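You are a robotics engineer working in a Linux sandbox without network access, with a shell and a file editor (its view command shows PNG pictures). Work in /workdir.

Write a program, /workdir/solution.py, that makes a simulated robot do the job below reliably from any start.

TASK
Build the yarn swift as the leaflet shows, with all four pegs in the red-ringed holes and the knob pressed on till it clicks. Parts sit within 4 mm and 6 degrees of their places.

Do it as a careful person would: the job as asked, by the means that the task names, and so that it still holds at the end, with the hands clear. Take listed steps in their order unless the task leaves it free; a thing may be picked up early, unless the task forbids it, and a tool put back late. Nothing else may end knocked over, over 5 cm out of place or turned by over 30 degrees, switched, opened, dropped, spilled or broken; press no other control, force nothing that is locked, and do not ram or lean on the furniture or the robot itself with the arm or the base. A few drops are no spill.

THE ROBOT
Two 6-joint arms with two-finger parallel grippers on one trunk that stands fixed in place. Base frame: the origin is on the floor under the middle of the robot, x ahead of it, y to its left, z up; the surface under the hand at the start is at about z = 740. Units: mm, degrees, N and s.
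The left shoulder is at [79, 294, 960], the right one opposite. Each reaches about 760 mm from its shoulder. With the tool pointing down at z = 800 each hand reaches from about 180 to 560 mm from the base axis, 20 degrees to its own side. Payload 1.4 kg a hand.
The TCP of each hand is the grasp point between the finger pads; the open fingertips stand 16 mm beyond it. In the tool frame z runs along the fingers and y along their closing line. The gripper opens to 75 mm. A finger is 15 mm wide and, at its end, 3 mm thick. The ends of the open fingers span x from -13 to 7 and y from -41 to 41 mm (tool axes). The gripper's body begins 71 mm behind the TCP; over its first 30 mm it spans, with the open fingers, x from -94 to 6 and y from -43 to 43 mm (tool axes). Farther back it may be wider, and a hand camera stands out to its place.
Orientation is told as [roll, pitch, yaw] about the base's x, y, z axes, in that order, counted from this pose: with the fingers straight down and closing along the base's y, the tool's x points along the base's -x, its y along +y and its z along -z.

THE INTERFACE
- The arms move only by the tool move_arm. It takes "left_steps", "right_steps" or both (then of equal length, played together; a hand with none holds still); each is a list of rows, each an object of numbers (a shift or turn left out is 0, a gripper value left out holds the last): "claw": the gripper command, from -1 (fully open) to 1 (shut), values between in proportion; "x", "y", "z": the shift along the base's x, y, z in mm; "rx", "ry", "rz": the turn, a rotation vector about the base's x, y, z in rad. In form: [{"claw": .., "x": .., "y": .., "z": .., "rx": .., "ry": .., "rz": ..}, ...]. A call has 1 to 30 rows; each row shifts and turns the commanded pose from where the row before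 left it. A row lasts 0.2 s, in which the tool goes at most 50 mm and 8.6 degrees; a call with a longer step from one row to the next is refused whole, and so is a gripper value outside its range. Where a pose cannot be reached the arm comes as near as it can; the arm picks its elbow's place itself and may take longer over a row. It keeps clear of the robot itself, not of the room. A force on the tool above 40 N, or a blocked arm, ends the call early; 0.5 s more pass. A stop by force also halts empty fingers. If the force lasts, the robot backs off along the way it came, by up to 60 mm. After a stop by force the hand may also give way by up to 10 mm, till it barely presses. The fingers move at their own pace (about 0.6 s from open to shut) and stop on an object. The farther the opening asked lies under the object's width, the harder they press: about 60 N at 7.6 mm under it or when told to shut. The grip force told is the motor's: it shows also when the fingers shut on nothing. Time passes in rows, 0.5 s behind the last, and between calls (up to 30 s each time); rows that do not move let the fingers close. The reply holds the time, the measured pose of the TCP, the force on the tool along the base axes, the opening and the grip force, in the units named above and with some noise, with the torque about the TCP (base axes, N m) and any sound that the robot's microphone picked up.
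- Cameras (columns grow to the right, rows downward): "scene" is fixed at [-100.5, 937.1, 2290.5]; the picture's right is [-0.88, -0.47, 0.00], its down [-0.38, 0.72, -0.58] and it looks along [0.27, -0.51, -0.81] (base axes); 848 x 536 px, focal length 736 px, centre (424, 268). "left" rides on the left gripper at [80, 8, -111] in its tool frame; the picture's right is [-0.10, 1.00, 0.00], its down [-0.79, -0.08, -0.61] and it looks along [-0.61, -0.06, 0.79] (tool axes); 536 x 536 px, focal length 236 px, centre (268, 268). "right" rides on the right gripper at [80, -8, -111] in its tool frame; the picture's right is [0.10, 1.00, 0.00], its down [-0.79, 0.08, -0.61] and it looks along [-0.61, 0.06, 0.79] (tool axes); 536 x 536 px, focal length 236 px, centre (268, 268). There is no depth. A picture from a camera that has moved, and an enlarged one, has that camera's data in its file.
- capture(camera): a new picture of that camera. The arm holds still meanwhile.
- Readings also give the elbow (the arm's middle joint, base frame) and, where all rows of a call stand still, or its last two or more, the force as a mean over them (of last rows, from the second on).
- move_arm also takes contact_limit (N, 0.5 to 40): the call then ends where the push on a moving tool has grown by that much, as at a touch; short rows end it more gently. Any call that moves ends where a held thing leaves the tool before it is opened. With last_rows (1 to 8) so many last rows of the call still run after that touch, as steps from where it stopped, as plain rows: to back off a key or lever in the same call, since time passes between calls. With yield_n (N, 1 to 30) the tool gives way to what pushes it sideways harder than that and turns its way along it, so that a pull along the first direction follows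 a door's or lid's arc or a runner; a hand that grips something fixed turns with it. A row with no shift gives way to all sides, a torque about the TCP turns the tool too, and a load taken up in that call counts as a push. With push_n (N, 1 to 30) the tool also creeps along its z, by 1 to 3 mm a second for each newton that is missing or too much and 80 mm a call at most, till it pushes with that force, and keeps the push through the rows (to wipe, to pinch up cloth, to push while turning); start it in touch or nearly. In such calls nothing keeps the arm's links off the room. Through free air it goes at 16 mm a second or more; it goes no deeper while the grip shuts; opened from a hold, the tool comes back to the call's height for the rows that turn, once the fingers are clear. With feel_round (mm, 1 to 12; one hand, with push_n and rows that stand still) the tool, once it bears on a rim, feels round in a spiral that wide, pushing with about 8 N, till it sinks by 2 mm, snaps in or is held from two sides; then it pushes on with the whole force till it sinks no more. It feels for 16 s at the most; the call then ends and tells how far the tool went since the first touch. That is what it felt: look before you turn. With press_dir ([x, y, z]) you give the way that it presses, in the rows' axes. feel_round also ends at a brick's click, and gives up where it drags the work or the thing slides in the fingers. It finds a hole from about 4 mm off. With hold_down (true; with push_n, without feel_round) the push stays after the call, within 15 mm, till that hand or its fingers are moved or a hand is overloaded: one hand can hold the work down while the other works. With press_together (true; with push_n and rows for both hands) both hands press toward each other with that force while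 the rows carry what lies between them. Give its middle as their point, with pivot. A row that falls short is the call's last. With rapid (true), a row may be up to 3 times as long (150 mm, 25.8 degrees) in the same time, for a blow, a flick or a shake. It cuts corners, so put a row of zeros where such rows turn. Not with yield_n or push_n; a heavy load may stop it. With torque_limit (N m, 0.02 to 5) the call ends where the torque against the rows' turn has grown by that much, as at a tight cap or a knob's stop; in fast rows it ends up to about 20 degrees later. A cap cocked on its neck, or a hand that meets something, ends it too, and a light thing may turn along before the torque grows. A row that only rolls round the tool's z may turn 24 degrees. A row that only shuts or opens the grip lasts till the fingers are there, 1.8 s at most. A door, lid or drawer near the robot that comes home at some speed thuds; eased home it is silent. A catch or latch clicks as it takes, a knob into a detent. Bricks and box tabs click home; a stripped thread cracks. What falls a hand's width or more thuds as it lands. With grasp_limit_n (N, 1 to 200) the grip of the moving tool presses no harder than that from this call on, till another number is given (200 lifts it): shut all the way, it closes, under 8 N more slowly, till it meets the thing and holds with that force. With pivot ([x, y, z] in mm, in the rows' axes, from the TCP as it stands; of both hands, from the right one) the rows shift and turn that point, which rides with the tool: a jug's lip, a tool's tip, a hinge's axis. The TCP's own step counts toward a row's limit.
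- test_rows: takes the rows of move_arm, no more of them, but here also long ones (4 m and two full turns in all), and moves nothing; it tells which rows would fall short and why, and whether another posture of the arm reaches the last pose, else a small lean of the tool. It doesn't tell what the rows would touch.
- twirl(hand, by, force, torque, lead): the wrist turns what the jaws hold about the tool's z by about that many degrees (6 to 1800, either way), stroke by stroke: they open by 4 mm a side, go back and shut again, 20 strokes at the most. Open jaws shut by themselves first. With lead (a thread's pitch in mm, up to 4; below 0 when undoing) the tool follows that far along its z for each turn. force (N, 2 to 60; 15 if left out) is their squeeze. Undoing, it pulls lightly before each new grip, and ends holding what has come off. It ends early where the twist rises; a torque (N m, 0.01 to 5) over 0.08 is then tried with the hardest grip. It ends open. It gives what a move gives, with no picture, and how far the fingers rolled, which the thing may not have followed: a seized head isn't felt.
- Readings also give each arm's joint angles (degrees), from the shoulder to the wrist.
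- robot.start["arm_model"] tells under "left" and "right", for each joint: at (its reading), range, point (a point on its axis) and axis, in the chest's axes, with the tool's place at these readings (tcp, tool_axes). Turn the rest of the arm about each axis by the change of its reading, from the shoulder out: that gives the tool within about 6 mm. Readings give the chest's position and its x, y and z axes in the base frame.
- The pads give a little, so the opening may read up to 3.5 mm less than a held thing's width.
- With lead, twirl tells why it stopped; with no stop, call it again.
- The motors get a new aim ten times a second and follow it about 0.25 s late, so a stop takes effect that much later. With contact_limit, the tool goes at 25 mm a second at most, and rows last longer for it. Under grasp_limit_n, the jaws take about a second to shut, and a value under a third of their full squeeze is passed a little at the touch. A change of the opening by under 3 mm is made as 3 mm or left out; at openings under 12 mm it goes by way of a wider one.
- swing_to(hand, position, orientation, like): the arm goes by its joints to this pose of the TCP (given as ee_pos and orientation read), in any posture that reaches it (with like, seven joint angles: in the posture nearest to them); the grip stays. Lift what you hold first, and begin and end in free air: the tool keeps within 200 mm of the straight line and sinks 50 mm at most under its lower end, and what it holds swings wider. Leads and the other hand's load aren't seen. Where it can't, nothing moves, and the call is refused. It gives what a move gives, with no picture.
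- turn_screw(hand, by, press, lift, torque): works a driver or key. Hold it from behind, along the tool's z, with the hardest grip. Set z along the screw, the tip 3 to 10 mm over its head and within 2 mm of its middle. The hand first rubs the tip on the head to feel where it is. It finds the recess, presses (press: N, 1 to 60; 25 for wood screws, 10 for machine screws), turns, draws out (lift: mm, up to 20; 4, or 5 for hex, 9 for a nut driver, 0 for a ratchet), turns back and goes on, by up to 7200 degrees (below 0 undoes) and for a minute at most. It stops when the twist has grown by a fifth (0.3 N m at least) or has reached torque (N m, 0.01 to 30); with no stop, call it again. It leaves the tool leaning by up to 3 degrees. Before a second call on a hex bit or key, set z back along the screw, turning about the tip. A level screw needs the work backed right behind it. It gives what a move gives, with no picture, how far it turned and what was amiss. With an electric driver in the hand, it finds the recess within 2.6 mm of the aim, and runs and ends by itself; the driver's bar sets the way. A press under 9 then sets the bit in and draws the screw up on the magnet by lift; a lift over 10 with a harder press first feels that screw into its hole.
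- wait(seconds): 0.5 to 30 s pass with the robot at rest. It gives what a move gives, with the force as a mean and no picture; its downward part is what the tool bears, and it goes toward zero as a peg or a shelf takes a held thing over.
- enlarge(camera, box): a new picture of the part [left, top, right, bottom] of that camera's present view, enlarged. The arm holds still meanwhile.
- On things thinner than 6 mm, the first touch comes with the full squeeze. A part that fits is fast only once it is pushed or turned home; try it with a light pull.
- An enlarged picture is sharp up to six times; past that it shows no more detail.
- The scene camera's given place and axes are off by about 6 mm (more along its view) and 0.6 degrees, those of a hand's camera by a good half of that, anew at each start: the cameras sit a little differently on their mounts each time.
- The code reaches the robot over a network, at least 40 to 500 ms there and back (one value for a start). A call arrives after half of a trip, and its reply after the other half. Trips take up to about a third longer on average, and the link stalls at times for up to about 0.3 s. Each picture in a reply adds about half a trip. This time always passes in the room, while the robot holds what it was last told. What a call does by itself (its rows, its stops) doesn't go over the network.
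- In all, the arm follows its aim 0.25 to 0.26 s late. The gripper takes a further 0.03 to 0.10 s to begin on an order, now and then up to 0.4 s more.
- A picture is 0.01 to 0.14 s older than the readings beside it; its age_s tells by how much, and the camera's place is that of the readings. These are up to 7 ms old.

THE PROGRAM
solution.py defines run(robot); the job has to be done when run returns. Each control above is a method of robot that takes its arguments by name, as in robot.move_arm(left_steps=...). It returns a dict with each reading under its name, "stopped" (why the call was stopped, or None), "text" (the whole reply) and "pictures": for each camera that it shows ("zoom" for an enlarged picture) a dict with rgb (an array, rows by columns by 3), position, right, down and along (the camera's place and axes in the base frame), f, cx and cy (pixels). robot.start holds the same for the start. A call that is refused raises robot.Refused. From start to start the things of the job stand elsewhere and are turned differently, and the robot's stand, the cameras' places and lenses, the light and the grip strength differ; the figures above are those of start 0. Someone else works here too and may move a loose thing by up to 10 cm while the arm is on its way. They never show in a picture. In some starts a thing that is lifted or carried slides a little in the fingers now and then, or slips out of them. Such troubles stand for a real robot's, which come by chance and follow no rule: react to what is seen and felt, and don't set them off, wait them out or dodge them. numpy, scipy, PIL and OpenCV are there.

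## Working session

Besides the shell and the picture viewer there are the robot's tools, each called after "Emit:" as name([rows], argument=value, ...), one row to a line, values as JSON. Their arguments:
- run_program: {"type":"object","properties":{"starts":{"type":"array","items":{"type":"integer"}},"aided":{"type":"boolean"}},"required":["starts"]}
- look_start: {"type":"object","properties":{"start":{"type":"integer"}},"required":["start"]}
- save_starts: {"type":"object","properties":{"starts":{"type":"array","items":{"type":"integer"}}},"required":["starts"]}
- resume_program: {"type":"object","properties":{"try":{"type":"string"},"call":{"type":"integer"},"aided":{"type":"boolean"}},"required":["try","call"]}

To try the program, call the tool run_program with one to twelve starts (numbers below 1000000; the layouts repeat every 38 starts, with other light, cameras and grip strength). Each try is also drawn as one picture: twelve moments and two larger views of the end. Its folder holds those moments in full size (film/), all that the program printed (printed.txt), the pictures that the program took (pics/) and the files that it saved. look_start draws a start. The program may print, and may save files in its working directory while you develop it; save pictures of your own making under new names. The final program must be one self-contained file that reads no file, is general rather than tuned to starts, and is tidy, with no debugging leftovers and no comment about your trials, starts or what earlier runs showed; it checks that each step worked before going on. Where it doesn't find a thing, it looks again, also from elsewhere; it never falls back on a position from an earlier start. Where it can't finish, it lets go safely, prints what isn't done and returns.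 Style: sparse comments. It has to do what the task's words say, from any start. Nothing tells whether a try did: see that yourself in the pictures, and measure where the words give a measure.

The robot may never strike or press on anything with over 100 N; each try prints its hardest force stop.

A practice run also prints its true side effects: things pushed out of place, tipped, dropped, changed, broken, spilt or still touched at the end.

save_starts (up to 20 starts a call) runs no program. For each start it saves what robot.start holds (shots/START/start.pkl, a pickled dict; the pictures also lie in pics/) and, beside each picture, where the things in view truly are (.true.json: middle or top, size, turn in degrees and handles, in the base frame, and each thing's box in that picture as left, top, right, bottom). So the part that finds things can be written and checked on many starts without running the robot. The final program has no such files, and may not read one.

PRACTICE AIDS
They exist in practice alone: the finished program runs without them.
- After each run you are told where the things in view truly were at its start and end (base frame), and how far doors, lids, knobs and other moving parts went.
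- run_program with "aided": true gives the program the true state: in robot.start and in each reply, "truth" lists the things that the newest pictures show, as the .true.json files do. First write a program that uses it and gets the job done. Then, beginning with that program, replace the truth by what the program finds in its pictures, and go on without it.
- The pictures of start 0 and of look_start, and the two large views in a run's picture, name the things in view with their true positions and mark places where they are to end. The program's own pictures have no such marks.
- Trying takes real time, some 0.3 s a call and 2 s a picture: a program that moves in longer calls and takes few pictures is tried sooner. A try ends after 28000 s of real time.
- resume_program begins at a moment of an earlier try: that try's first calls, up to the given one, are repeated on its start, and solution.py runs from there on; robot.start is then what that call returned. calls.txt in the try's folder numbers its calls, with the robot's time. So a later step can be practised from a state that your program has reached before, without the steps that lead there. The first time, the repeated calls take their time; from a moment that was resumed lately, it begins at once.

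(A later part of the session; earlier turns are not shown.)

```bash
cd /workdir && ls -la . src && wc -l src/*.py && cat build.sh
```

```text
.:
total 216880
drwxr-xr-x  8 agent agent      4096 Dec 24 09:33 .
drwxr-xr-x 22 root  root       4096 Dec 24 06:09 ..
-rwxr-xr-x  1 agent agent       239 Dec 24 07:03 build.sh
-rw-r--r--  1 agent agent    789353 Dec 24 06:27 cal.pkl
-rw-r--r--  1 agent agent      3631 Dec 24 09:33 dev.py
-rw-r--r--  1 agent agent      2853 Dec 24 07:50 dev_rec.py
-rw-r--r--  1 agent agent       984 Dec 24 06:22 ex1.py
-rw-r--r--  1 agent agent      1071 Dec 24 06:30 ex2.py
-rw-r--r--  1 agent agent      2379 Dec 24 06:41 ex3.py
-rw-r--r--  1 agent agent      1385 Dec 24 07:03 ex4.py
-rw-r--r--  1 agent agent       444 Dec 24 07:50 ex5.py
-rw-r--r--  1 agent agent      4372 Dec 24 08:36 ex6.py
-rw-r--r--  1 agent agent      1699 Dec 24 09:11 ex7.py
-rw-r--r--  1 agent agent      1792 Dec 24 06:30 ex_base.py
-rw-r--r--  1 agent agent      3890 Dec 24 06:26 grid.py
-rw-r--r--  1 agent agent      1710 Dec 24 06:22 kin.py
-rw-r--r--  1 agent agent     61690 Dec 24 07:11 layouts.pkl
-rwxr-xr-x  1 agent agent       385 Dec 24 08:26 lg.sh
-rw-r--r--  1 agent agent       537 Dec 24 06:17 mont.py
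-rw-r--r--  1 agent agent      1402 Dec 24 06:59 mounts.pkl
-rw-r--r--  1 agent agent      1148 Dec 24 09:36 o1.txt
-rw-r--r--  1 agent agent      1182 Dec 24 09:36 o2.txt
drwxr-xr-x  3 agent agent      4096 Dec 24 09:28 old
drwxr-xr-x  2 agent agent      4096 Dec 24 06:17 pics
drwxr-xr-x 37 agent agent      4096 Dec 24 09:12 runs
-rw-r--r--  1 agent agent       373 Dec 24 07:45 sh.py
drwxr-xr-x 28 agent agent      4096 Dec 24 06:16 shots
-rw-r--r--  1 agent agent     75412 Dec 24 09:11 solution.py
drwxr-xr-x  2 agent agent      4096 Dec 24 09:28 src
drwxr-xr-x  3 agent agent      4096 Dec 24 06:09 start0
-rw-r--r--  1 agent agent       874 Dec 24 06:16 t1.py
-rw-r--r--  1 agent agent      1353 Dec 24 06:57 t10.py
-rw-r--r--  1 agent agent       589 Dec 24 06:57 t11.py
-rw-r--r--  1 agent agent      2765 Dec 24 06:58 t12.py
-rw-r--r--  1 agent agent      1536 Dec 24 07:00 t13.py
-rw-r--r--  1 agent agent      2377 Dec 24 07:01 t14.py
-rw-r--r--  1 agent agent       141 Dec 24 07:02 t15.py
-rw-r--r--  1 agent agent       649 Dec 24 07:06 t16.py
-rw-r--r--  1 agent agent       574 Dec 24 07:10 t17.py
-rw-r--r--  1 agent agent      1440 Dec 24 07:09 t18.py
-rw-r--r--  1 agent agent      1430 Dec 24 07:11 t19.py
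-rw-r--r--  1 agent agent       859 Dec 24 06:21 t2.py
-rw-r--r--  1 agent agent       873 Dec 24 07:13 t20.py
-rw-r--r--  1 agent agent      1609 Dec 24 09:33 t21.py
-rw-r--r--  1 agent agent       270 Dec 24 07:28 t22.py
-rw-r--r--  1 agent agent       503 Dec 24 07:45 t23.py
-rw-r--r--  1 agent agent       762 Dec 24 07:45 t24.py
-rw-r--r--  1 agent agent      1088 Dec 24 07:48 t25.py
-rw-r--r--  1 agent agent      1208 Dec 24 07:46 t26.py
-rw-r--r--  1 agent agent       834 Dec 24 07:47 t27.py
-rw-r--r--  1 agent agent      1435 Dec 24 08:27 t28.py
-rw-r--r--  1 agent agent       913 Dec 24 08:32 t29.py
-rw-r--r--  1 agent agent      1069 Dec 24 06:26 t3.py
-rw-r--r--  1 agent agent      1151 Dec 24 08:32 t30.py
-rw-r--r--  1 agent agent      1657 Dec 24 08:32 t31.py
-rw-r--r--  1 agent agent      1582 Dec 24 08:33 t32.py
-rw-r--r--  1 agent agent      1339 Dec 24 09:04 t33.py
-rw-r--r--  1 agent agent      1355 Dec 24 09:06 t34.py
-rw-r--r--  1 agent agent      1285 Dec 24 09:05 t35.py
-rw-r--r--  1 agent agent       812 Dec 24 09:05 t36.py
-rw-r--r--  1 agent agent       431 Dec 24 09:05 t37.py
-rw-r--r--  1 agent agent      1364 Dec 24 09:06 t38.py
-rw-r--r--  1 agent agent       991 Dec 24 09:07 t39.py
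-rw-r--r--  1 agent agent      2166 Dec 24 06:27 t4.py
-rw-r--r--  1 agent agent       760 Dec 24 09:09 t40.py
-rw-r--r--  1 agent agent      1100 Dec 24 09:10 t41.py
-rw-r--r--  1 agent agent      1327 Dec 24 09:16 t42.py
-rw-r--r--  1 agent agent      1206 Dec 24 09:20 t43.py
-rw-r--r--  1 agent agent       763 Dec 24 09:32 t44.py
-rw-r--r--  1 agent agent      1117 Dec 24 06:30 t5.py
-rw-r--r--  1 agent agent       990 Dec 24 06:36 t6.py
-rw-r--r--  1 agent agent      1298 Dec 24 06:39 t7.py
-rw-r--r--  1 agent agent       850 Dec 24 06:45 t8.py
-rw-r--r--  1 agent agent      1373 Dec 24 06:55 t9.py
-rw-r--r--  1 agent agent       690 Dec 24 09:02 tr.py
-rw-r--r--  1 agent agent 220840281 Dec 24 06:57 views.pkl

src:
total 124
drwxr-xr-x 2 agent agent  4096 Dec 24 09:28 .
drwxr-xr-x 8 agent agent  4096 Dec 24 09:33 ..
-rw-r--r-- 1 agent agent  2158 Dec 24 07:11 10_geom.py
-rw-r--r-- 1 agent agent  7528 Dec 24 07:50 20_kin.py
-rw-r--r-- 1 agent agent  6123 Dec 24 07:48 30_grid.py
-rw-r--r-- 1 agent agent  9821 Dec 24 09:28 40_shapes.py
-rw-r--r-- 1 agent agent  6087 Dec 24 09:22 45_find.py
-rw-r--r-- 1 agent agent 12961 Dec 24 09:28 50_arm.py
-rw-r--r-- 1 agent agent 17616 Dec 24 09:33 60_plan.py
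-rw-r--r-- 1 agent agent 10153 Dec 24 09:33 70_hands.py
-rw-r--r-- 1 agent agent 14177 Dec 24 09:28 80_fit.py
-rw-r--r-- 1 agent agent  9091 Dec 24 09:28 85_job.py
   93 src/10_geom.py
  149 src/20_kin.py
  120 src/30_grid.py
  194 src/40_shapes.py
  107 src/45_find.py
  260 src/50_arm.py
  315 src/60_plan.py
  224 src/70_hands.py
  276 src/80_fit.py
  184 src/85_job.py
 1922 total
#!/bin/bash
# build.sh [experiment file]
cd /workdir
if [ -n "$1" ]; then cat src/[0-8]*.py dev_rec.py $1 > solution.py; else cat src/*.py > solution.py; fi
python -c "import ast;ast.parse(open('solution.py').read())" && wc -l solution.py
```

```bash
cd /workdir && cat src/10_geom.py src/20_kin.py src/30_grid.py
```

```text
"""Builds the yarn swift. Lengths are mm in the frame of the board's printed grid, z = 0 on its top."""
import cv2
import numpy as np
from scipy.spatial import ConvexHull
from scipy.spatial.transform import Rotation

HANDS = ('left', 'right')
DOWN = np.diag([-1., 1., -1.])
UP = np.array([0., 0., 1.])
DEG = np.pi / 180
norm = np.linalg.norm
inv = np.linalg.inv


class Failed(Exception):
    pass


def rot(v):
    v = np.asarray(v, float)
    a = norm(v, axis=-1)[..., None, None] + 1e-12
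    K = np.zeros(v.shape + (3,))
    K[..., [2, 0, 1], [1, 2, 0]] = v
    K = (K - np.swapaxes(K, -1, -2)) / a
    return np.eye(3) + np.sin(a) * K + (1 - np.cos(a)) * (K @ K)


def rotvec(R):
    return Rotation.from_matrix(R).as_rotvec()


def rz(deg):
    return rot(np.multiply.outer(deg, UP) * DEG)


def pose(R=np.eye(3), p=(0, 0, 0)):
    R, p = np.asarray(R, float), np.asarray(p, float)
    M = np.zeros(np.broadcast_shapes(R.shape[:-2], p.shape[:-1]) + (4, 4))
    M[..., :3, :3], M[..., :3, 3], M[..., 3, 3] = R, p, 1
    return M


def flat(x, y, z=0., yaw=0.):
    return pose(rz(yaw), (x, y, z))


def apply(M, X):
    X = np.asarray(X, float)
    if M.ndim == 2:
        return X @ M[:3, :3].T + M[:3, 3]
    return X @ np.swapaxes(M[..., :3, :3], -1, -2) + M[..., None, :3, 3]


def shifted(M, d):
    return pose(M[..., :3, :3], M[..., :3, 3] + d)


def nudged(M, x, about=None):
    about = M[:3, 3] if about is None else about
    R = rot(x[3:6])
    return pose(R @ M[:3, :3], R @ (M[:3, 3] - about) + about + x[:3])


def gap(A, B):
    """Shift and turn that take pose B to pose A."""
    return np.concatenate([A[..., :3, 3] - B[..., :3, 3],
                           rotvec(A[..., :3, :3] @ np.swapaxes(B[..., :3, :3], -1, -2))], -1)


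def dot(a, b):
    return (a * b).sum(-1)


def unit(v):
    return v / (norm(v, axis=-1, keepdims=True) + 1e-12)


def orthonormal(R):
    u, _, v = np.linalg.svd(R)
    return u @ v


def wrap(a, period=360.):
    return (a + period / 2) % period - period / 2


def yaw_of(M):
    return np.arctan2(M[..., 1, 0], M[..., 0, 0]) / DEG


def tilt_of(M):
    return np.arccos(np.clip(M[2, 2], -1, 1)) / DEG


JOINTS = [0, 1, 3, 4, 5, 6]
LEAST_BEND = 16 * DEG


class Chain:
    """An arm's nominal kinematics in the base frame."""

    def __init__(self, start, hand):
        m = start['arm_model'][hand]
        chest = np.array(start['chest position'])
        self.zero = np.array(m['at'])[JOINTS] * DEG
        self.low, self.high = np.array(m['range'])[JOINTS].T * DEG
        self.point = np.array(m['point'])[JOINTS] + chest
        self.axis = unit(np.array(m['axis'])[JOINTS])
        self.tool = pose(orthonormal(np.array(m['tool_axes']).T), np.array(m['tcp']) + chest)
        M, axes, P = self.frames(np.array([0, 0, 0, 0, np.pi / 2, 0]))
        wrist = P[4] + axes[4] * ((P[5] - P[4]) @ axes[4])
        self.wrist = apply(inv(M), wrist)
        self.links = np.diff([P[0] * [1, 1, 0], P[1], P[2], P[3], wrist], axis=0) @ [1, 0, 1j]
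        self.mirror = -np.sign(self.axis[0, 2])
        self.least = np.maximum(self.low, np.where(np.arange(6) == 2, np.angle(self.links[2] / self.links[1]) + LEAST_BEND, -9))

    def within(self, q, margin):
        return np.clip(q, self.least + margin * DEG, self.high - margin * DEG)

    def frames(self, q):
        R = rot(self.axis * (q - self.zero)[..., None])
        steps = pose(R, self.point - np.einsum('...ij,...j->...i', R, self.point))
        M = steps[..., 0, :, :]
        links = [M]
        for j in range(1, 6):
            M = M @ steps[..., j, :, :]
            links.append(M)
        links = np.stack(links, -3)
        axes = np.einsum('...ij,...j->...i', links[..., :3, :3], self.axis)
        points = np.einsum('...ij,...j->...i', links[..., :3, :3], self.point) + links[..., :3, 3]
        return M @ self.tool, axes, points

    def fk(self, q):
        return self.frames(q)[0]

    def jacobian(self, q):
        M, axes, points = self.frames(q)
        return M, np.swapaxes(np.concatenate([np.cross(axes, M[..., None, :3, 3] - points), axes], -1), -1, -2)

    def ik(self, M):
        """The angles that reach pose M or come near it, and the degrees they have to spare (below 0: out of reach)."""
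        x, z = M[..., :3, 0], M[..., :3, 2]
        W = M[..., :3, :3] @ self.wrist + M[..., :3, 3] - self.point[0] * [1, 1, 0]
        out = unit(W * [1, 1, 0])
        left = np.cross(UP, out)
        roll_axis = unit(np.cross(z, left))
        pitch = np.pi - np.arctan2(roll_axis[..., 2], dot(roll_axis, out))
        shoulder, upper, fore, hand = self.links
        span = dot(W, out) + 1j * W[..., 2] - shoulder - hand * np.exp(-1j * pitch)
        c = (abs(span) ** 2 - abs(upper) ** 2 - abs(fore) ** 2) / (2 * abs(upper * fore))
        elbow = np.angle(fore / upper) + np.arccos(np.clip(c, -1, np.cos(LEAST_BEND)))
        lift = np.angle((upper + fore * np.exp(-1j * elbow)) / span)
        q = np.stack([-self.mirror * np.arctan2(out[..., 1], out[..., 0]), lift, elbow, pitch - lift - elbow,
                      np.arccos(np.clip(-self.mirror * dot(z, left), -1, 1)),
                      self.mirror * np.arctan2(dot(x, np.cross(z, roll_axis)), -dot(x, roll_axis))], -1)
        spare = np.minimum(np.minimum(q - self.low, self.high - q).min(-1) / DEG, (np.cos(LEAST_BEND) - c) * 100)
        return q, spare

    def gravity(self, q):
        M, axes, P = self.frames(q)
        hand = M[..., :3, 3] + M[..., :3, :3] @ np.array([-40., 0, -105])
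        masses = ((2, (P[..., 1, :] + P[..., 2, :]) / 2, 1.2), (3, (P[..., 2, :] + P[..., 3, :]) / 2, 1.),
                  (4, (P[..., 3, :] + P[..., 4, :]) / 2, .45), (5, P[..., 5, :], .4), (6, hand, .8))
        torque = np.zeros(q.shape)
        for n, x, kg in masses:
            torque[..., :n] -= (axes * np.cross(x[..., None, :] - P, UP)).sum(-1)[..., :n] * kg * 9.81e-3
        return torque


def nominal_mount(hand):
    s = 1 if hand == 'left' else -1
    axes = [[-.0978 * s, .9952, 0], [-.7869, -.0774 * s, -.6123], [-.6093, -.0599 * s, .7906]]
    return pose(orthonormal(np.array(axes).T), (80, 8 * s, -111))


class Calibration:
    """Learns from the hand cameras where the board lies and how the links differ from the motors' readings."""
    # per arm: joint offsets, camera turn and shift, flex under weight, play by direction, play by weight
    MEAN = np.r_[np.zeros(12), 0, .05, .03, .3, 0, 0, -.12, -.04, 0, -.04, -.08, -.04, 0, 0, 0, .13, .2, 0]
    SPREAD = np.r_[1.2, 1, 1, 3, 2, 3, [.4] * 3, 3, 3, 5, .01, .05, .08, .3, .5, .01, [.05] * 6, .01, .05, .05, .1, .15, .05]

    def __init__(self, chains, board):
        self.chains, self.guess = chains, board
        self.mean = np.r_[np.zeros(6), self.MEAN, self.MEAN]
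        self.spread = np.r_[25, 25, 4, .3, .5, 2, self.SPREAD, self.SPREAD]
        self.x = self.mean.copy()
        self.views = {h: [] for h in HANDS}

    def own(self, hand):
        first = 6 + 30 * HANDS.index(hand)
        return np.arange(first, first + 30)

    def board(self, x=None):
        x = self.x if x is None else x
        return self.guess @ pose(rot(x[..., 3:6] * DEG), x[..., :3])

    def bend(self, hand, torque, way, x=None):
        a = (self.x if x is None else x)[..., self.own(hand)]
        return (a[..., :6] + a[..., 12:18] * torque + a[..., 18:24] * way + a[..., 24:] * np.tanh(torque / .1)) * DEG

    def mount(self, hand, x=None):
        a = (self.x if x is None else x)[..., self.own(hand)]
        return nominal_mount(hand) @ pose(rot(a[..., 6:9] * DEG), a[..., 9:12])

    def camera(self, hand, q, way, torque=None, x=None):
        chain = self.chains[hand]
        torque = chain.gravity(q) if torque is None else torque
        return inv(self.board(x)) @ chain.fk(q + self.bend(hand, torque, way, x)) @ self.mount(hand, x)

    def motors(self, hand, camera, way):
        chain = self.chains[hand]
        link, spare = chain.ik(self.board() @ camera @ inv(self.mount(hand)))
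        q = link - self.bend(hand, chain.gravity(link), way)
        return q, np.minimum(spare, np.minimum(q - chain.low, chain.high - q).min(-1) / DEG)

    def recentre(self, middle):
        self.guess, self.x[:6] = self.board() @ flat(*middle), 0
        for views in self.views.values():
            views[:] = [(q, way, torque, shifted(C, -middle), L) for q, way, torque, C, L in views]

    def learn(self, hand, q, way, C, info):
        noise = inv(info) + np.diag(np.r_[.4, .4, .3, [.08 * DEG] * 3] ** 2)
        views = self.views[hand]
        views[:] = [v for v in views if np.abs(v[0] - q).max() > 2 * DEG][-45:]
        views.append((q, way.copy(), self.chains[hand].gravity(q), C, np.linalg.cholesky(inv(noise)).T))
        for _ in range(3 if len(views) < 6 else 1):
            H = np.diag(self.spread ** -2.)
            g = (self.mean - self.x) / self.spread ** 2
            for h in HANDS:
                if not self.views[h]:
                    continue
                qs, ways, torques, Cs, Ls = map(np.array, zip(*self.views[h]))
                free = np.r_[np.arange(6), self.own(h)]
                xs = np.vstack([self.x, self.x + 1e-3 * np.eye(len(self.x))[free]])[:, None]
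                E = self.camera(h, qs, ways, torques, xs)
                r = np.einsum('nij,knj->kni', Ls, gap(E.reshape(-1, 4, 4), np.tile(Cs, (len(E), 1, 1))).reshape(len(E), -1, 6))
                w = 1 / np.sqrt(1 + (r[0] ** 2).sum(1, keepdims=True) / 40) if len(qs) > 5 else 1
                J = ((r[1:] - r[0]) * w).reshape(len(free), -1) / 1e-3
                H[np.ix_(free, free)] += J @ J.T
                g[free] -= J @ (r[0] * w).ravel()
            self.x = self.x + np.linalg.solve(H, g)


GRID_LINE = np.array([25., 0.])
GRID_RIPPLE = np.array([[0, 0, 0], [-.31, .31, 0]])  # the print's lines lie a little off their even pitch
BOARD_HALF = np.array([185., 480.])


def blue_mask(rgb):
    r, g, b = np.moveaxis(rgb.astype('f4') + 4, -1, 0)
    return (b > 1.27 * r) & (g > 1.07 * r) & (b > 1.08 * g) & (b < 1.75 * g)


def sample(image, uv):
    p = (uv.reshape(-1, 2) - .5).astype('f4')
    n = len(p)
    p = np.vstack([p, np.zeros((256 - n % 256, 2), 'f4')]).reshape(-1, 256, 2)
    out = cv2.remap(image, p[..., 0], p[..., 1], cv2.INTER_LINEAR, borderMode=cv2.BORDER_REPLICATE)
    return out.reshape((-1,) + image.shape[2:])[:n].reshape(uv.shape[:-1] + image.shape[2:])


class View:
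    """A picture with its camera's pose C in the board's frame."""

    def __init__(self, picture, C, camera):
        self.picture, self.rgb, self.f, self.C, self.camera = picture, picture['rgb'], picture['f'], C, camera
        self.centre = np.array([picture['cx'], picture['cy']])
        self.size = np.array(self.rgb.shape[1::-1])
        self.info = self.tones = None
        self.screens = []

    def project(self, X):
        c = (np.asarray(X, float) - self.C[:3, 3]) @ self.C[:3, :3]
        return c[..., :2] / np.maximum(c[..., 2:], 1) * self.f + self.centre

    def depth(self, X):
        return (X - self.C[:3, 3]) @ self.C[:3, 2]

    def rays(self, uv):
        return np.concatenate([(uv - self.centre) / self.f, np.ones(uv.shape[:-1] + (1,))], -1)

    def on_plane(self, uv, z=0.):
        w = self.rays(uv) @ self.C[:3, :3].T
        t = (z - self.C[2, 3]) / np.minimum(w[..., 2:], -1e-3)
        return self.C[:3, 3] + w * t

    def inside(self, uv, margin=0):
        return ((uv > margin) & (uv < self.size - margin)).all(-1)

    def line_points(self):
        """Points on thin light lines in blue surroundings, with their normals and contrast."""
        s = float(np.clip(.35 * self.f * max(.5, -self.C[2, 2]) / self.C[2, 3], 1, 3))
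        g = cv2.GaussianBlur(np.log(self.rgb[..., :2].astype('f4').mean(-1) + 8), (0, 0), s)
        gx, gy, xx, yy, xy = [cv2.Sobel(g, -1, i, j, scale=k) for i, j, k in
                              ((1, 0, 1 / 8), (0, 1, 1 / 8), (2, 0, 1 / 4), (0, 2, 1 / 4), (1, 1, 1 / 4))]
        sxx, syy, sxy = [cv2.GaussianBlur(m, (0, 0), .7 * s) for m in (xx, yy, xy)]
        angle = np.arctan2(-2 * sxy, syy - sxx) / 2
        nx, ny = np.cos(angle), np.sin(angle)
        curve = xx * nx * nx + 2 * xy * nx * ny + yy * ny * ny
        t = -(gx * nx + gy * ny) / np.minimum(curve, -1e-9)
        blue = blue_mask(cv2.GaussianBlur(self.rgb, (0, 0), 1.5 * s))
        noise = 1.48 * np.median(np.abs(curve[blue])) if blue.any() else 1
        ok = blue & (np.abs(t) < .55) & (-curve > max(2.2 * noise, .004 / s ** 2))
        n = np.c_[nx[ok], ny[ok]]
        uv = np.argwhere(ok)[:, ::-1] + .5 + n * t[ok][:, None]
        d, blue = 3 * s + .5, blue.astype('f4')
        left, right = sample(g, uv + n * d), sample(g, uv - n * d)
        height = sample(g, uv) - np.maximum(left, right)
        good = ((sample(blue, uv + n * (d + 1)) > .9) & (sample(blue, uv - n * (d + 1)) > .9) & (height > .01)
                & (np.abs(left - right) < height + .01) & self.inside(uv, d))
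        return uv[good], n[good], height[good]

    def locate(self, wide=False):
        """Corrects the camera's pose by the grid lines; tells whether that worked."""
        uv, n, height = self.line_points()
        X = self.on_plane(uv)
        run = np.abs(self.on_plane(uv + n[:, ::-1] * [-1, 1]) - X)[:, :2]
        keep = (run.min(1) < .45 * run.max(1)) & (self.depth(X) < max(600, 2.2 * self.C[2, 3]))
        if keep.sum() < 60:
            return False
        rays, axis = self.rays(uv[keep]), run.argmin(1)[keep]
        strength = np.minimum(height[keep] / np.median(height[keep]), 1.5)
        C = self.coarse_pose(rays, axis, strength) if wide else self.C.copy()
        prior = np.diag([.02] * 3 + [300.] * 3) if wide else np.diag([.3] * 3 + [2e4] * 3)
        first, each = C.copy(), np.arange(len(rays))
        for scale in [8, 8, 5, 5] * wide + [4, 3, 2, 2, 1, 1, .6, .4, .3, .3, .3]:
            w = rays @ C[:3, :3].T
            t = -C[2, 3] / np.minimum(w[:, 2], -1e-3)
            lever = w * t[:, None]
            place = C[axis, 3] + lever[each, axis] - GRID_LINE[axis]
            line = np.round(place / 50).astype(int)
            r = place - 50 * line - GRID_RIPPLE[axis, line % 3]
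            G = np.eye(3)[axis]
            G[:, 2] = t * w[each, axis] / C[2, 3]
            J = np.c_[G, np.cross(lever, G)]
            sigma = np.hypot(.3 * norm(G, axis=1) * t / self.f, .04)
            weight = strength / (1 + (r / np.maximum(scale, 1.5 * sigma)) ** 2) ** 2 / sigma ** 2 / 8
            H = J.T @ (J * weight[:, None]) + prior
            C = nudged(C, -np.linalg.solve(H, J.T @ (weight * r) + prior @ gap(C, first)))
        on_line = np.abs(r) < np.maximum(.4, 2.5 * sigma)
        if on_line.mean() < .45 or min(on_line[axis == k].sum() for k in (0, 1)) < 25:
            return False
        self.C, self.info = C, H
        return True

    def coarse_pose(self, rays, axis, strength):
        pick = np.linspace(0, len(rays) - 1, 700).astype(int)
        rays, axis, strength, C = rays[pick], axis[pick], strength[pick], self.C
        steps = np.arange(-7.5, 8, 2.5) * DEG * min(1, 400 / C[2, 3])
        Rs = rot(np.stack(np.meshgrid(steps, steps, steps), -1).reshape(-1, 3)) @ C[:3, :3]
        w = np.einsum('kij,nj->kni', Rs, rays)
        slope = np.where(axis == 0, w[..., 0], w[..., 1]) / np.maximum(-w[..., 2], .05)
        best = None
        for z in C[2, 3] + np.arange(-14, 15, 7):
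            waves = np.exp(2j * np.pi * slope * z / 50) * strength
            sums = np.stack([waves[:, axis == k].sum(1) for k in (0, 1)], 1)
            k = np.abs(sums).sum(1).argmax()
            if best is None or np.abs(sums[k]).sum() > np.abs(best[0]).sum():
                best = sums[k], Rs[k], z
        xy = C[:2, 3] + wrap(GRID_LINE - np.angle(best[0]) * 25 / np.pi - C[:2, 3], 50)
        return pose(best[1], np.r_[xy, best[2]])
```

```bash
cd /workdir && cat src/40_shapes.py src/45_find.py
```

```text
def box(low, high):
    """A convex solid as rows (normal, offset) with normal . x <= offset inside."""
    return np.c_[np.r_[np.eye(3), -np.eye(3)], np.r_[high, np.negative(low)]]


def hull(points):
    return np.unique(np.round(ConvexHull(points).equations, 4), axis=0) * [1, 1, 1, -1]


def placed(solid, M):
    n = solid[:, :3] @ M[:3, :3].T
    return np.c_[n, solid[:, 3] + n @ M[:3, 3]]


def circle(n):
    a = (np.arange(n) + .5) * 2 * np.pi / n
    return np.c_[np.cos(a), np.sin(a), np.zeros(n)]


def hidden(X, eye, solids, grow):
    out = np.zeros(len(X), bool)
    for solid in solids:
        room = solid[:, 3] + grow - solid[:, :3] @ eye
        rate = (X - eye) @ solid[:, :3].T
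        t = room / np.where(np.abs(rate) < 1e-9, 1e-9, rate)
        out |= np.where(rate < 0, t, 0).max(1) < np.where(rate < 0, 1, np.minimum(t, 1)).min(1)
    return out


class Shape:
    """Edges to be seen and convex solids, in a frame at the middle of the underside."""

    def __init__(self, colour, weight=0., lines=(), circles=(), profile=(), solids=()):
        self.colour, self.weight, self.lines, self.circles = colour, weight, np.array(lines, float), list(circles)
        self.profile, self.solids = np.array(profile, float), list(solids)
        for (r0, z0, _), (r1, z1, _) in zip(self.profile[:-1], self.profile[1:]):
            if z1 > z0:
                self.solids.append(hull(np.r_[circle(20) * r0 + UP * z0, circle(20) * r1 + UP * z1]))
        if len(self.profile):
            r, z = self.profile[:, :2].max(0)
            self.size = np.array([2 * r, 2 * r, z])
        else:
            self.size = np.round(np.ptp(self.lines.reshape(-1, 3), axis=0))
        self.round = len(self.profile) > 0

    def contour(self, eye, step):
        """Points on the edges and on the outline seen from eye, with their directions."""
        pieces = []

        def line(a, b):
            n = max(1, int(norm(b - a) / step))
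            pieces.append((a + (b - a) * (np.arange(n)[:, None] + .5) / n, np.tile(unit(b - a), (n, 1))))

        for a, b in self.lines:
            line(a, b)
        for x, z, r in self.circles:
            e = circle(max(10, int(2 * np.pi * r / step)))
            pieces.append((e * r + [x, 0, z], np.cross(UP, e)))
        slopes = unit(np.diff(self.profile[:, :2], axis=0)[:, ::-1] * [1, -1]) if self.round else ()
        for i in range(1, len(slopes)):
            r, z, crease = self.profile[i]
            e = circle(max(10, int(2 * np.pi * r / step)))
            X = e * r + UP * z
            below, above = [((e * nr + UP * nz) * (eye - X)).sum(1) > 0 for nr, nz in slopes[i - 1:i + 1]]
            shown = (below != above) | (below & (crease > 0))
            pieces.append((X[shown], np.cross(UP, e)[shown]))
        for (nr, nz), (r0, z0, _), (r1, z1, _) in zip(slopes, self.profile[:-1], self.profile[1:]):
            c = (nr * r0 - nz * (eye[2] - z0)) / (nr * norm(eye[:2]) + 1e-9)
            for s in (1, -1):
                if abs(c) < 1 and z1 > z0:
                    a = np.arctan2(eye[1], eye[0]) + s * np.arccos(c)
                    e = np.array([np.cos(a), np.sin(a), 0])
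                    line(e * r0 + UP * z0, e * r1 + UP * z1)
        X, D = [np.concatenate(p) for p in zip(*pieces)]
        seen = ~hidden(X, eye, self.solids, -.12)
        return X[seen], D[seen]


WOOD_WEIGHT = 5.9e-6  # N per cubic mm


def bar(colour, length, width, height, notch=0., up=True, circles=()):
    a, b, n, h = length / 2 - .1, width / 2 - .06, notch / 2, height
    low, mid, top = .2, h / 2 - .2, h - .2
    side = [(-a, low), (a, low), (a, top)] + [(n, top), (n, mid), (-n, mid), (-n, top)] * (notch > 0) + [(-a, top)]
    side = [(x, z if up else h - z) for x, z in side]
    lines = [((x, -b, z), (x, b, z)) for x, z in side]
    lines += [((x, y, z), (u, y, w)) for y in (-b, b) for (x, z), (u, w) in zip(side, side[1:] + side[:1])]
    solids = [box((-a, -b, low), (-n, b, top)), box((n, -b, low), (a, b, top)),
              box((-a, -b, low if up else h - mid), (a, b, mid if up else top))]
    return Shape(colour, length * width * height * WOOD_WEIGHT, lines, circles, solids=solids)


def turned(colour, weight, profile, bore=0.):
    top = profile[-1][1]
    return Shape(colour, weight, circles=[(0, top, bore / 2)] * (bore > 0), profile=[(0, 0, 0)] + profile + [(0, top, 0)])


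RED_HOLE = 155.
RINGS = [(s * x, z, r) for s in (1, -1) for x in (110, RED_HOLE, 200) for z, r in ((18.2, 12.3), (18.2, 6.4), (17.9, 4.9))]
PEGS = ('peg 1', 'peg 2', 'peg 3', 'peg 4')
SHAPES = {
    'lower foot': bar('dark', 240, 40, 24, 41, True, [(0, 11.8, 6.3)]),
    'upper foot': bar('dark', 240, 40, 24, 41, False, [(0, 23.9, 6.4)]),
    'lower arm': bar('light', 440, 32, 18, 33, True, [(0, 8.8, 6.4)] + RINGS),
    'upper arm': bar('light', 440, 32, 18, 33, False, [(0, 17.9, 6.45)] + RINGS),
    'block': bar('light', 250, 50, 20),
    'riser': turned('light', .2, [(21, 0, 1), (21, 9, 1), (16, 14, 1), (16, 24, 1), (19, 27, 1), (19, 30, 1)], 12.4),
    'ring': turned('brass', .6, [(17.7, 0, 1), (17.7, 7.1, 1), (17.5, 8.05, 0)], 12.55),
    'knob': turned('red', .1, [(11, 0, 0), (14, 3, 0), (14, 14, 0), (11, 20, 1), (1, 22, 0)]),
    'spindle': turned('grey', .75, [(4.8, 0, 0), (6, 1.5, 0), (6, 77, 0), (5.4, 78, 1), (4, 78, 0), (4, 87.2, 0), (2.9, 88.9, 1)]),
    'peg': turned('dark', .1, [(3.5, 0, 0), (4.6, 1.5, 0), (4.6, 13, 0), (8.1, 13, 0), (8.1, 16, 0), (6.65, 30, 0), (6.65, 80, 0),
                           (8.85, 96, 0), (7.05, 102, 1), (1, 104, 0)]),
}
SHAPES.update({name: SHAPES['peg'] for name in PEGS})


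def edge_candidates(view, uv, normal, reach):
    """Offsets and strengths of the three clearest edges along each normal."""
    if view.tones is None:
        view.tones = cv2.GaussianBlur((view.rgb.astype('f4') + 20) ** 2.2, (0, 0), .7)
    offsets = np.arange(-reach - 2, reach + 3)
    along = normal[:, ::-1] * [-1, 1]
    points = uv[:, None] + offsets[:, None] * normal[:, None]
    tones = np.mean([sample(view.tones, points + k * along[:, None]) for k in (-1.5, 0, 1.5)], 0)
    slope = (tones[:, 2:] - tones[:, :-2]) / 2
    g = norm(slope, axis=-1)
    a, b, c = g[:, :-2], g[:, 1:-1], g[:, 2:]
    ratio = slope[:, 1:-1] / tones[:, 2:-2] / 2.2
    strength = np.sqrt(ratio.mean(-1) ** 2 + 3 * ratio.var(-1))
    peak = np.where((b > a) & (b >= c), strength, 0)
    where = offsets[2:-2] + np.clip((a - c) / np.minimum(2 * (a - 2 * b + c), -1e-6), -.5, .5)
    best = np.argsort(-peak, 1)[:, :3]
    return np.take_along_axis(where, best, 1), np.take_along_axis(peak, best, 1)


class Fit:
    """A fitted pose. Its support is the share of the edges that were seen, lengthwise and crosswise ones counting alike."""

    def __init__(self, M, marks):
        self.M, self.marks = M, marks
        weight, lengthwise = [np.concatenate([[]] + [m[key] for m in marks]) for key in ('weight', 'lengthwise')]
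        groups = [g for g in (weight[lengthwise > 0], weight[lengthwise == 0]) if len(g) >= 12]
        self.count, self.support = len(weight), np.mean([g.mean() for g in groups] or [0])

    def at_middle(self):
        weights = [m['weight'][(np.abs(m['X'][:, 0]) < 24) & ~m['lengthwise']] for m in self.marks]
        return np.concatenate([[0]] + weights).mean()


def fit(shape, M, spread, views, others=(), reach=4.):
    """The pose near M at which the shape's edges match the views. spread: mm and degrees, or an information matrix."""
    prior = np.diag((np.array(spread) * ([1] * 3 + [DEG] * 3)) ** -2.) if np.ndim(spread) == 1 else spread
    if shape.round:
        prior = prior + 1e5 * np.outer(*[np.r_[0, 0, 0, M[:3, 2]]] * 2)
    first = M
    for width in (reach, max(reach / 2.5, .8), .5):
        marks = []
        for view in views:
            eye = view.C[:3, 3]
            per_mm = view.f / max(60, np.sort(view.depth(apply(M, shape.size * [[.3, 0, 1], [0, 0, .5], [-.3, 0, 1]])))[0])
            X, D = shape.contour(apply(inv(M), eye), max(4 / per_mm, shape.size.max() / 250))
            P = apply(M, X)
            uv = view.project(P)
            run = view.project(P + D @ M[:3, :3].T) - uv
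            ok = view.inside(uv, 4) & (view.depth(P) > 40) & (norm(run, axis=1) > .25 * view.f / view.depth(P))
            ok[ok] = ~(hidden(P[ok], eye, others, -.2) | hidden(P[ok], eye, view.screens, .8))
            if ok.sum() < 4:
                continue
            normal = unit(run[ok])[:, ::-1] * [1, -1]
            soft = max(width * per_mm, 2.5)
            where, strength = edge_candidates(view, uv[ok], normal, int(1.3 * soft + 1))
            marks.append(dict(view=view, X=X[ok], uv=uv[ok], normal=normal, where=where, soft=soft,
                              lengthwise=(np.abs(D[ok, 0]) > .7) & (not shape.round),
                              trust=strength ** 2 / (strength ** 2 + .03 ** 2) * (1 + np.minimum(strength, .2) * 5) / 2))
        for anneal in (.6, .45, .35, .3, .3):
            H, g = prior.copy(), prior @ gap(M, first)
            for m in marks:
                view, P = m['view'], apply(M, m['X'])
                uv, n = view.project(P), m['normal']
                r = ((uv - m['uv']) * n).sum(1)[:, None] - m['where']
                w = m['trust'] * np.exp(-r ** 2 / (2 * (anneal * m['soft']) ** 2))
                total = w.sum(1) + 1e-9
                m['miss'], m['weight'] = (w * r).sum(1) / total, total / (total + .15)
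                G = np.c_[n * view.f, -((uv - view.centre) * n).sum(1)] / view.depth(P)[:, None] @ view.C[:3, :3].T
                J = np.c_[G, np.cross(P - M[:3, 3], G)]
                weight = m['weight'] / (.3 * m['soft']) ** 2 / 4
                H += J.T @ (J * weight[:, None])
                g += J.T @ (weight * m['miss'])
            M = nudged(M, -np.linalg.solve(H, g))
    return Fit(M, marks)



# log red/green, log blue/green and log brightness, all against the board's, and their spreads
COLOURS = {'board': ((0, 0, 0), (.1, .08, .5)), 'grey': ((.33, -.32, .2), (.06, .06, 1)),
           'dark': ((.57, -.48, -.35), (.09, .08, .28)), 'light': ((.55, -.64, .25), (.07, .08, .28)),
           'brass': ((.58, -1.2, .15), (.1, .2, .45)), 'red': ((1.2, -.17, -.45), (.25, .13, .45))}
TWINS = {'lower foot': 'upper foot', 'upper foot': 'lower foot', 'lower arm': 'upper arm', 'upper arm': 'lower arm'}
CELL = 3.
CELLS = np.stack(np.meshgrid(np.arange(-420, 421, CELL), np.arange(-750, 751, CELL), 0., indexing='ij'), -1)[:, :, 0]
TABLE_Z = -6.
LEVEL = np.array([2, 2, .12, .1, .1, 2.])
FREE = np.array([2, 2, 2, 3, 3, 2.])


def ground(xy):
    return 0. if (np.abs(xy[:2]) < BOARD_HALF).all() else TABLE_Z


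def colour_shares(rgb):
    tones = np.log(cv2.GaussianBlur(rgb.astype('f4'), (0, 0), 1) + 6)
    r, g, b = np.moveaxis(tones - np.median(tones[blue_mask(rgb)], 0), -1, 0)
    traits = np.stack([r - g, b - g, g], -1)
    likely = np.stack([(1 + (((traits - mean) / spread) ** 2).sum(-1) / 6) ** -4.5 for mean, spread in COLOURS.values()], -1)
    shares = likely / (likely.sum(-1, keepdims=True) + 1e-4)
    return dict(zip(COLOURS, np.moveaxis(shares, -1, 0).astype('f4')))


def outside(size, X):
    """How far points in a part's frame lie outside its footprint."""
    if size[0] == size[1]:
        return norm(X[..., :2], axis=-1) - size[0] / 2
    return (np.abs(X[..., :2]) - size[:2] / 2).max(-1)


class Survey:
    """Finds things by their colours in maps made from several views, and makes sure of them by their edges."""

    def __init__(self, views, walls=()):
        self.views, self.shares, self.open = views, [colour_shares(view.rgb) for view in views], []
        for view in views:
            uv = np.stack(np.meshgrid(*[np.arange(2., n, 4) for n in view.size]), -1)
            covered = hidden(view.on_plane(uv).reshape(-1, 3), view.C[:3, 3], view.screens + list(walls), 2)
            self.open.append(cv2.resize(1 - covered.reshape(uv.shape[:2]).astype('f4'), tuple(view.size)))

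    def map(self, mix, z):
        """From -1 to 1: how far all views agree on this mix of colours at height z; 0 where none sees it."""
        X, total, weights = CELLS + UP * z, 0, 1e-6
        for view, shares, clear in zip(self.views, self.shares, self.open):
            uv, depth = view.project(X), view.depth(X)
            weight = (view.inside(uv, 2) & (depth > 60) & (sample(clear, uv) > .9)) * (300 / norm(X - view.C[:3, 3], axis=-1)) ** 3
            total = total + weight * np.log(sample(sum(shares[c] * k for c, k in mix.items()), uv) + .15)
            weights = weights + weight
        return ((np.exp(total / weights) - .65) * 2 * np.minimum(weights / .1, 1)).astype('f4')

    def board_middle(self):
        evidence = self.map({'board': 1}, 0) - self.map({'grey': 1}, 0)
        middles = [np.array([x, y, 0.]) for x in range(-150, 151, 50) for y in range(-250, 251, 50)]
        return max(middles, key=lambda m: evidence[outside(2 * BOARD_HALF, CELLS - m) < 0].sum())

    def candidates(self, colour, size, things, count):
        mix = {colour: 1, **{'dark': {'light': .6, 'grey': .6}, 'light': {'dark': .5, 'grey': .3}}.get(colour, {})}
        evidence = self.map(mix, min(size[2], 18) if colour == 'red' else size[2])
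        for name, M in things.items():
            evidence[outside(SHAPES[name].size, apply(inv(M), CELLS)) < 3] = -.5
        steps = np.arange(-size[0] // 2 // CELL - 5, size[0] // 2 // CELL + 6) * CELL
        patch = np.stack(np.meshgrid(steps - steps.mean(), steps - steps.mean(), 0., indexing='ij'), -1)[:, :, 0]
        best, turns = np.full(evidence.shape, -9.), np.zeros(evidence.shape)
        for turn in [0] if size[0] == size[1] else np.arange(0, 180, 900 / size[0]):
            d = outside(size, patch @ rz(turn))
            body, rim = d < -1, (d > 2) & (d < 12)
            score = cv2.filter2D(evidence, -1, (body / body.sum() - .6 * rim / rim.sum()).astype('f4'), borderType=cv2.BORDER_CONSTANT)
            turns[score > best], best = turn, np.maximum(best, score)
        best[outside(2 * BOARD_HALF, CELLS) > 100] = -9
        for _ in range(count):
            k = np.unravel_index(best.argmax(), best.shape)
            if best[k] < .1:
                return
            M = flat(*CELLS[k][:2], ground(CELLS[k]), turns[k])
            yield M
            best[outside(size, apply(inv(M), CELLS)) < 4] = -9

    def settled(self, name, M, others):
        """The best fit near M of a part that lies flat or, over the board's edge, aslant."""
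        shape = SHAPES[name]
        starts = [M] + [M @ flat(d, 0) for d in (-9, 9) if not shape.round]
        found = max((fit(shape, start, LEVEL * [3, 3, 1, 1, 1, 1], self.views, others, 5) for start in starts), key=lambda f: f.support)
        if outside(2 * BOARD_HALF, M[:3, 3]) > -15 or found.support < .6:
            aslant = fit(shape, found.M, [4, 4, 4, 10, 10, 2], self.views, others, 5)
            if aslant.support > found.support + .05:
                return aslant
        return found

    def find(self, name, things):
        """The part's pose among the other things, or None."""
        shape, best = SHAPES[name], (.42, None)
        others = [placed(s, M) for n, M in things.items() for s in SHAPES[n].solids]
        for M in self.candidates(shape.colour, shape.size, things, 3):
            found = self.settled(name, M, others)
            score = found.support
            if name in TWINS and TWINS[name] not in things and score > best[0]:
                twin = fit(SHAPES[TWINS[name]], found.M, LEVEL, self.views, others, 2)
                dbg('twin', None, own=found.at_middle(), twin=twin.at_middle(), score=0)
                score -= 3 * max(twin.at_middle() - found.at_middle(), 0)
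            dbg('candidate ' + name, None, at=found.M[:3, 3], yaw=yaw_of(found.M), sup=found.support, score=score)
            if score > best[0] and found.count > 30:
                best = score, found.M
        return best[1]
```

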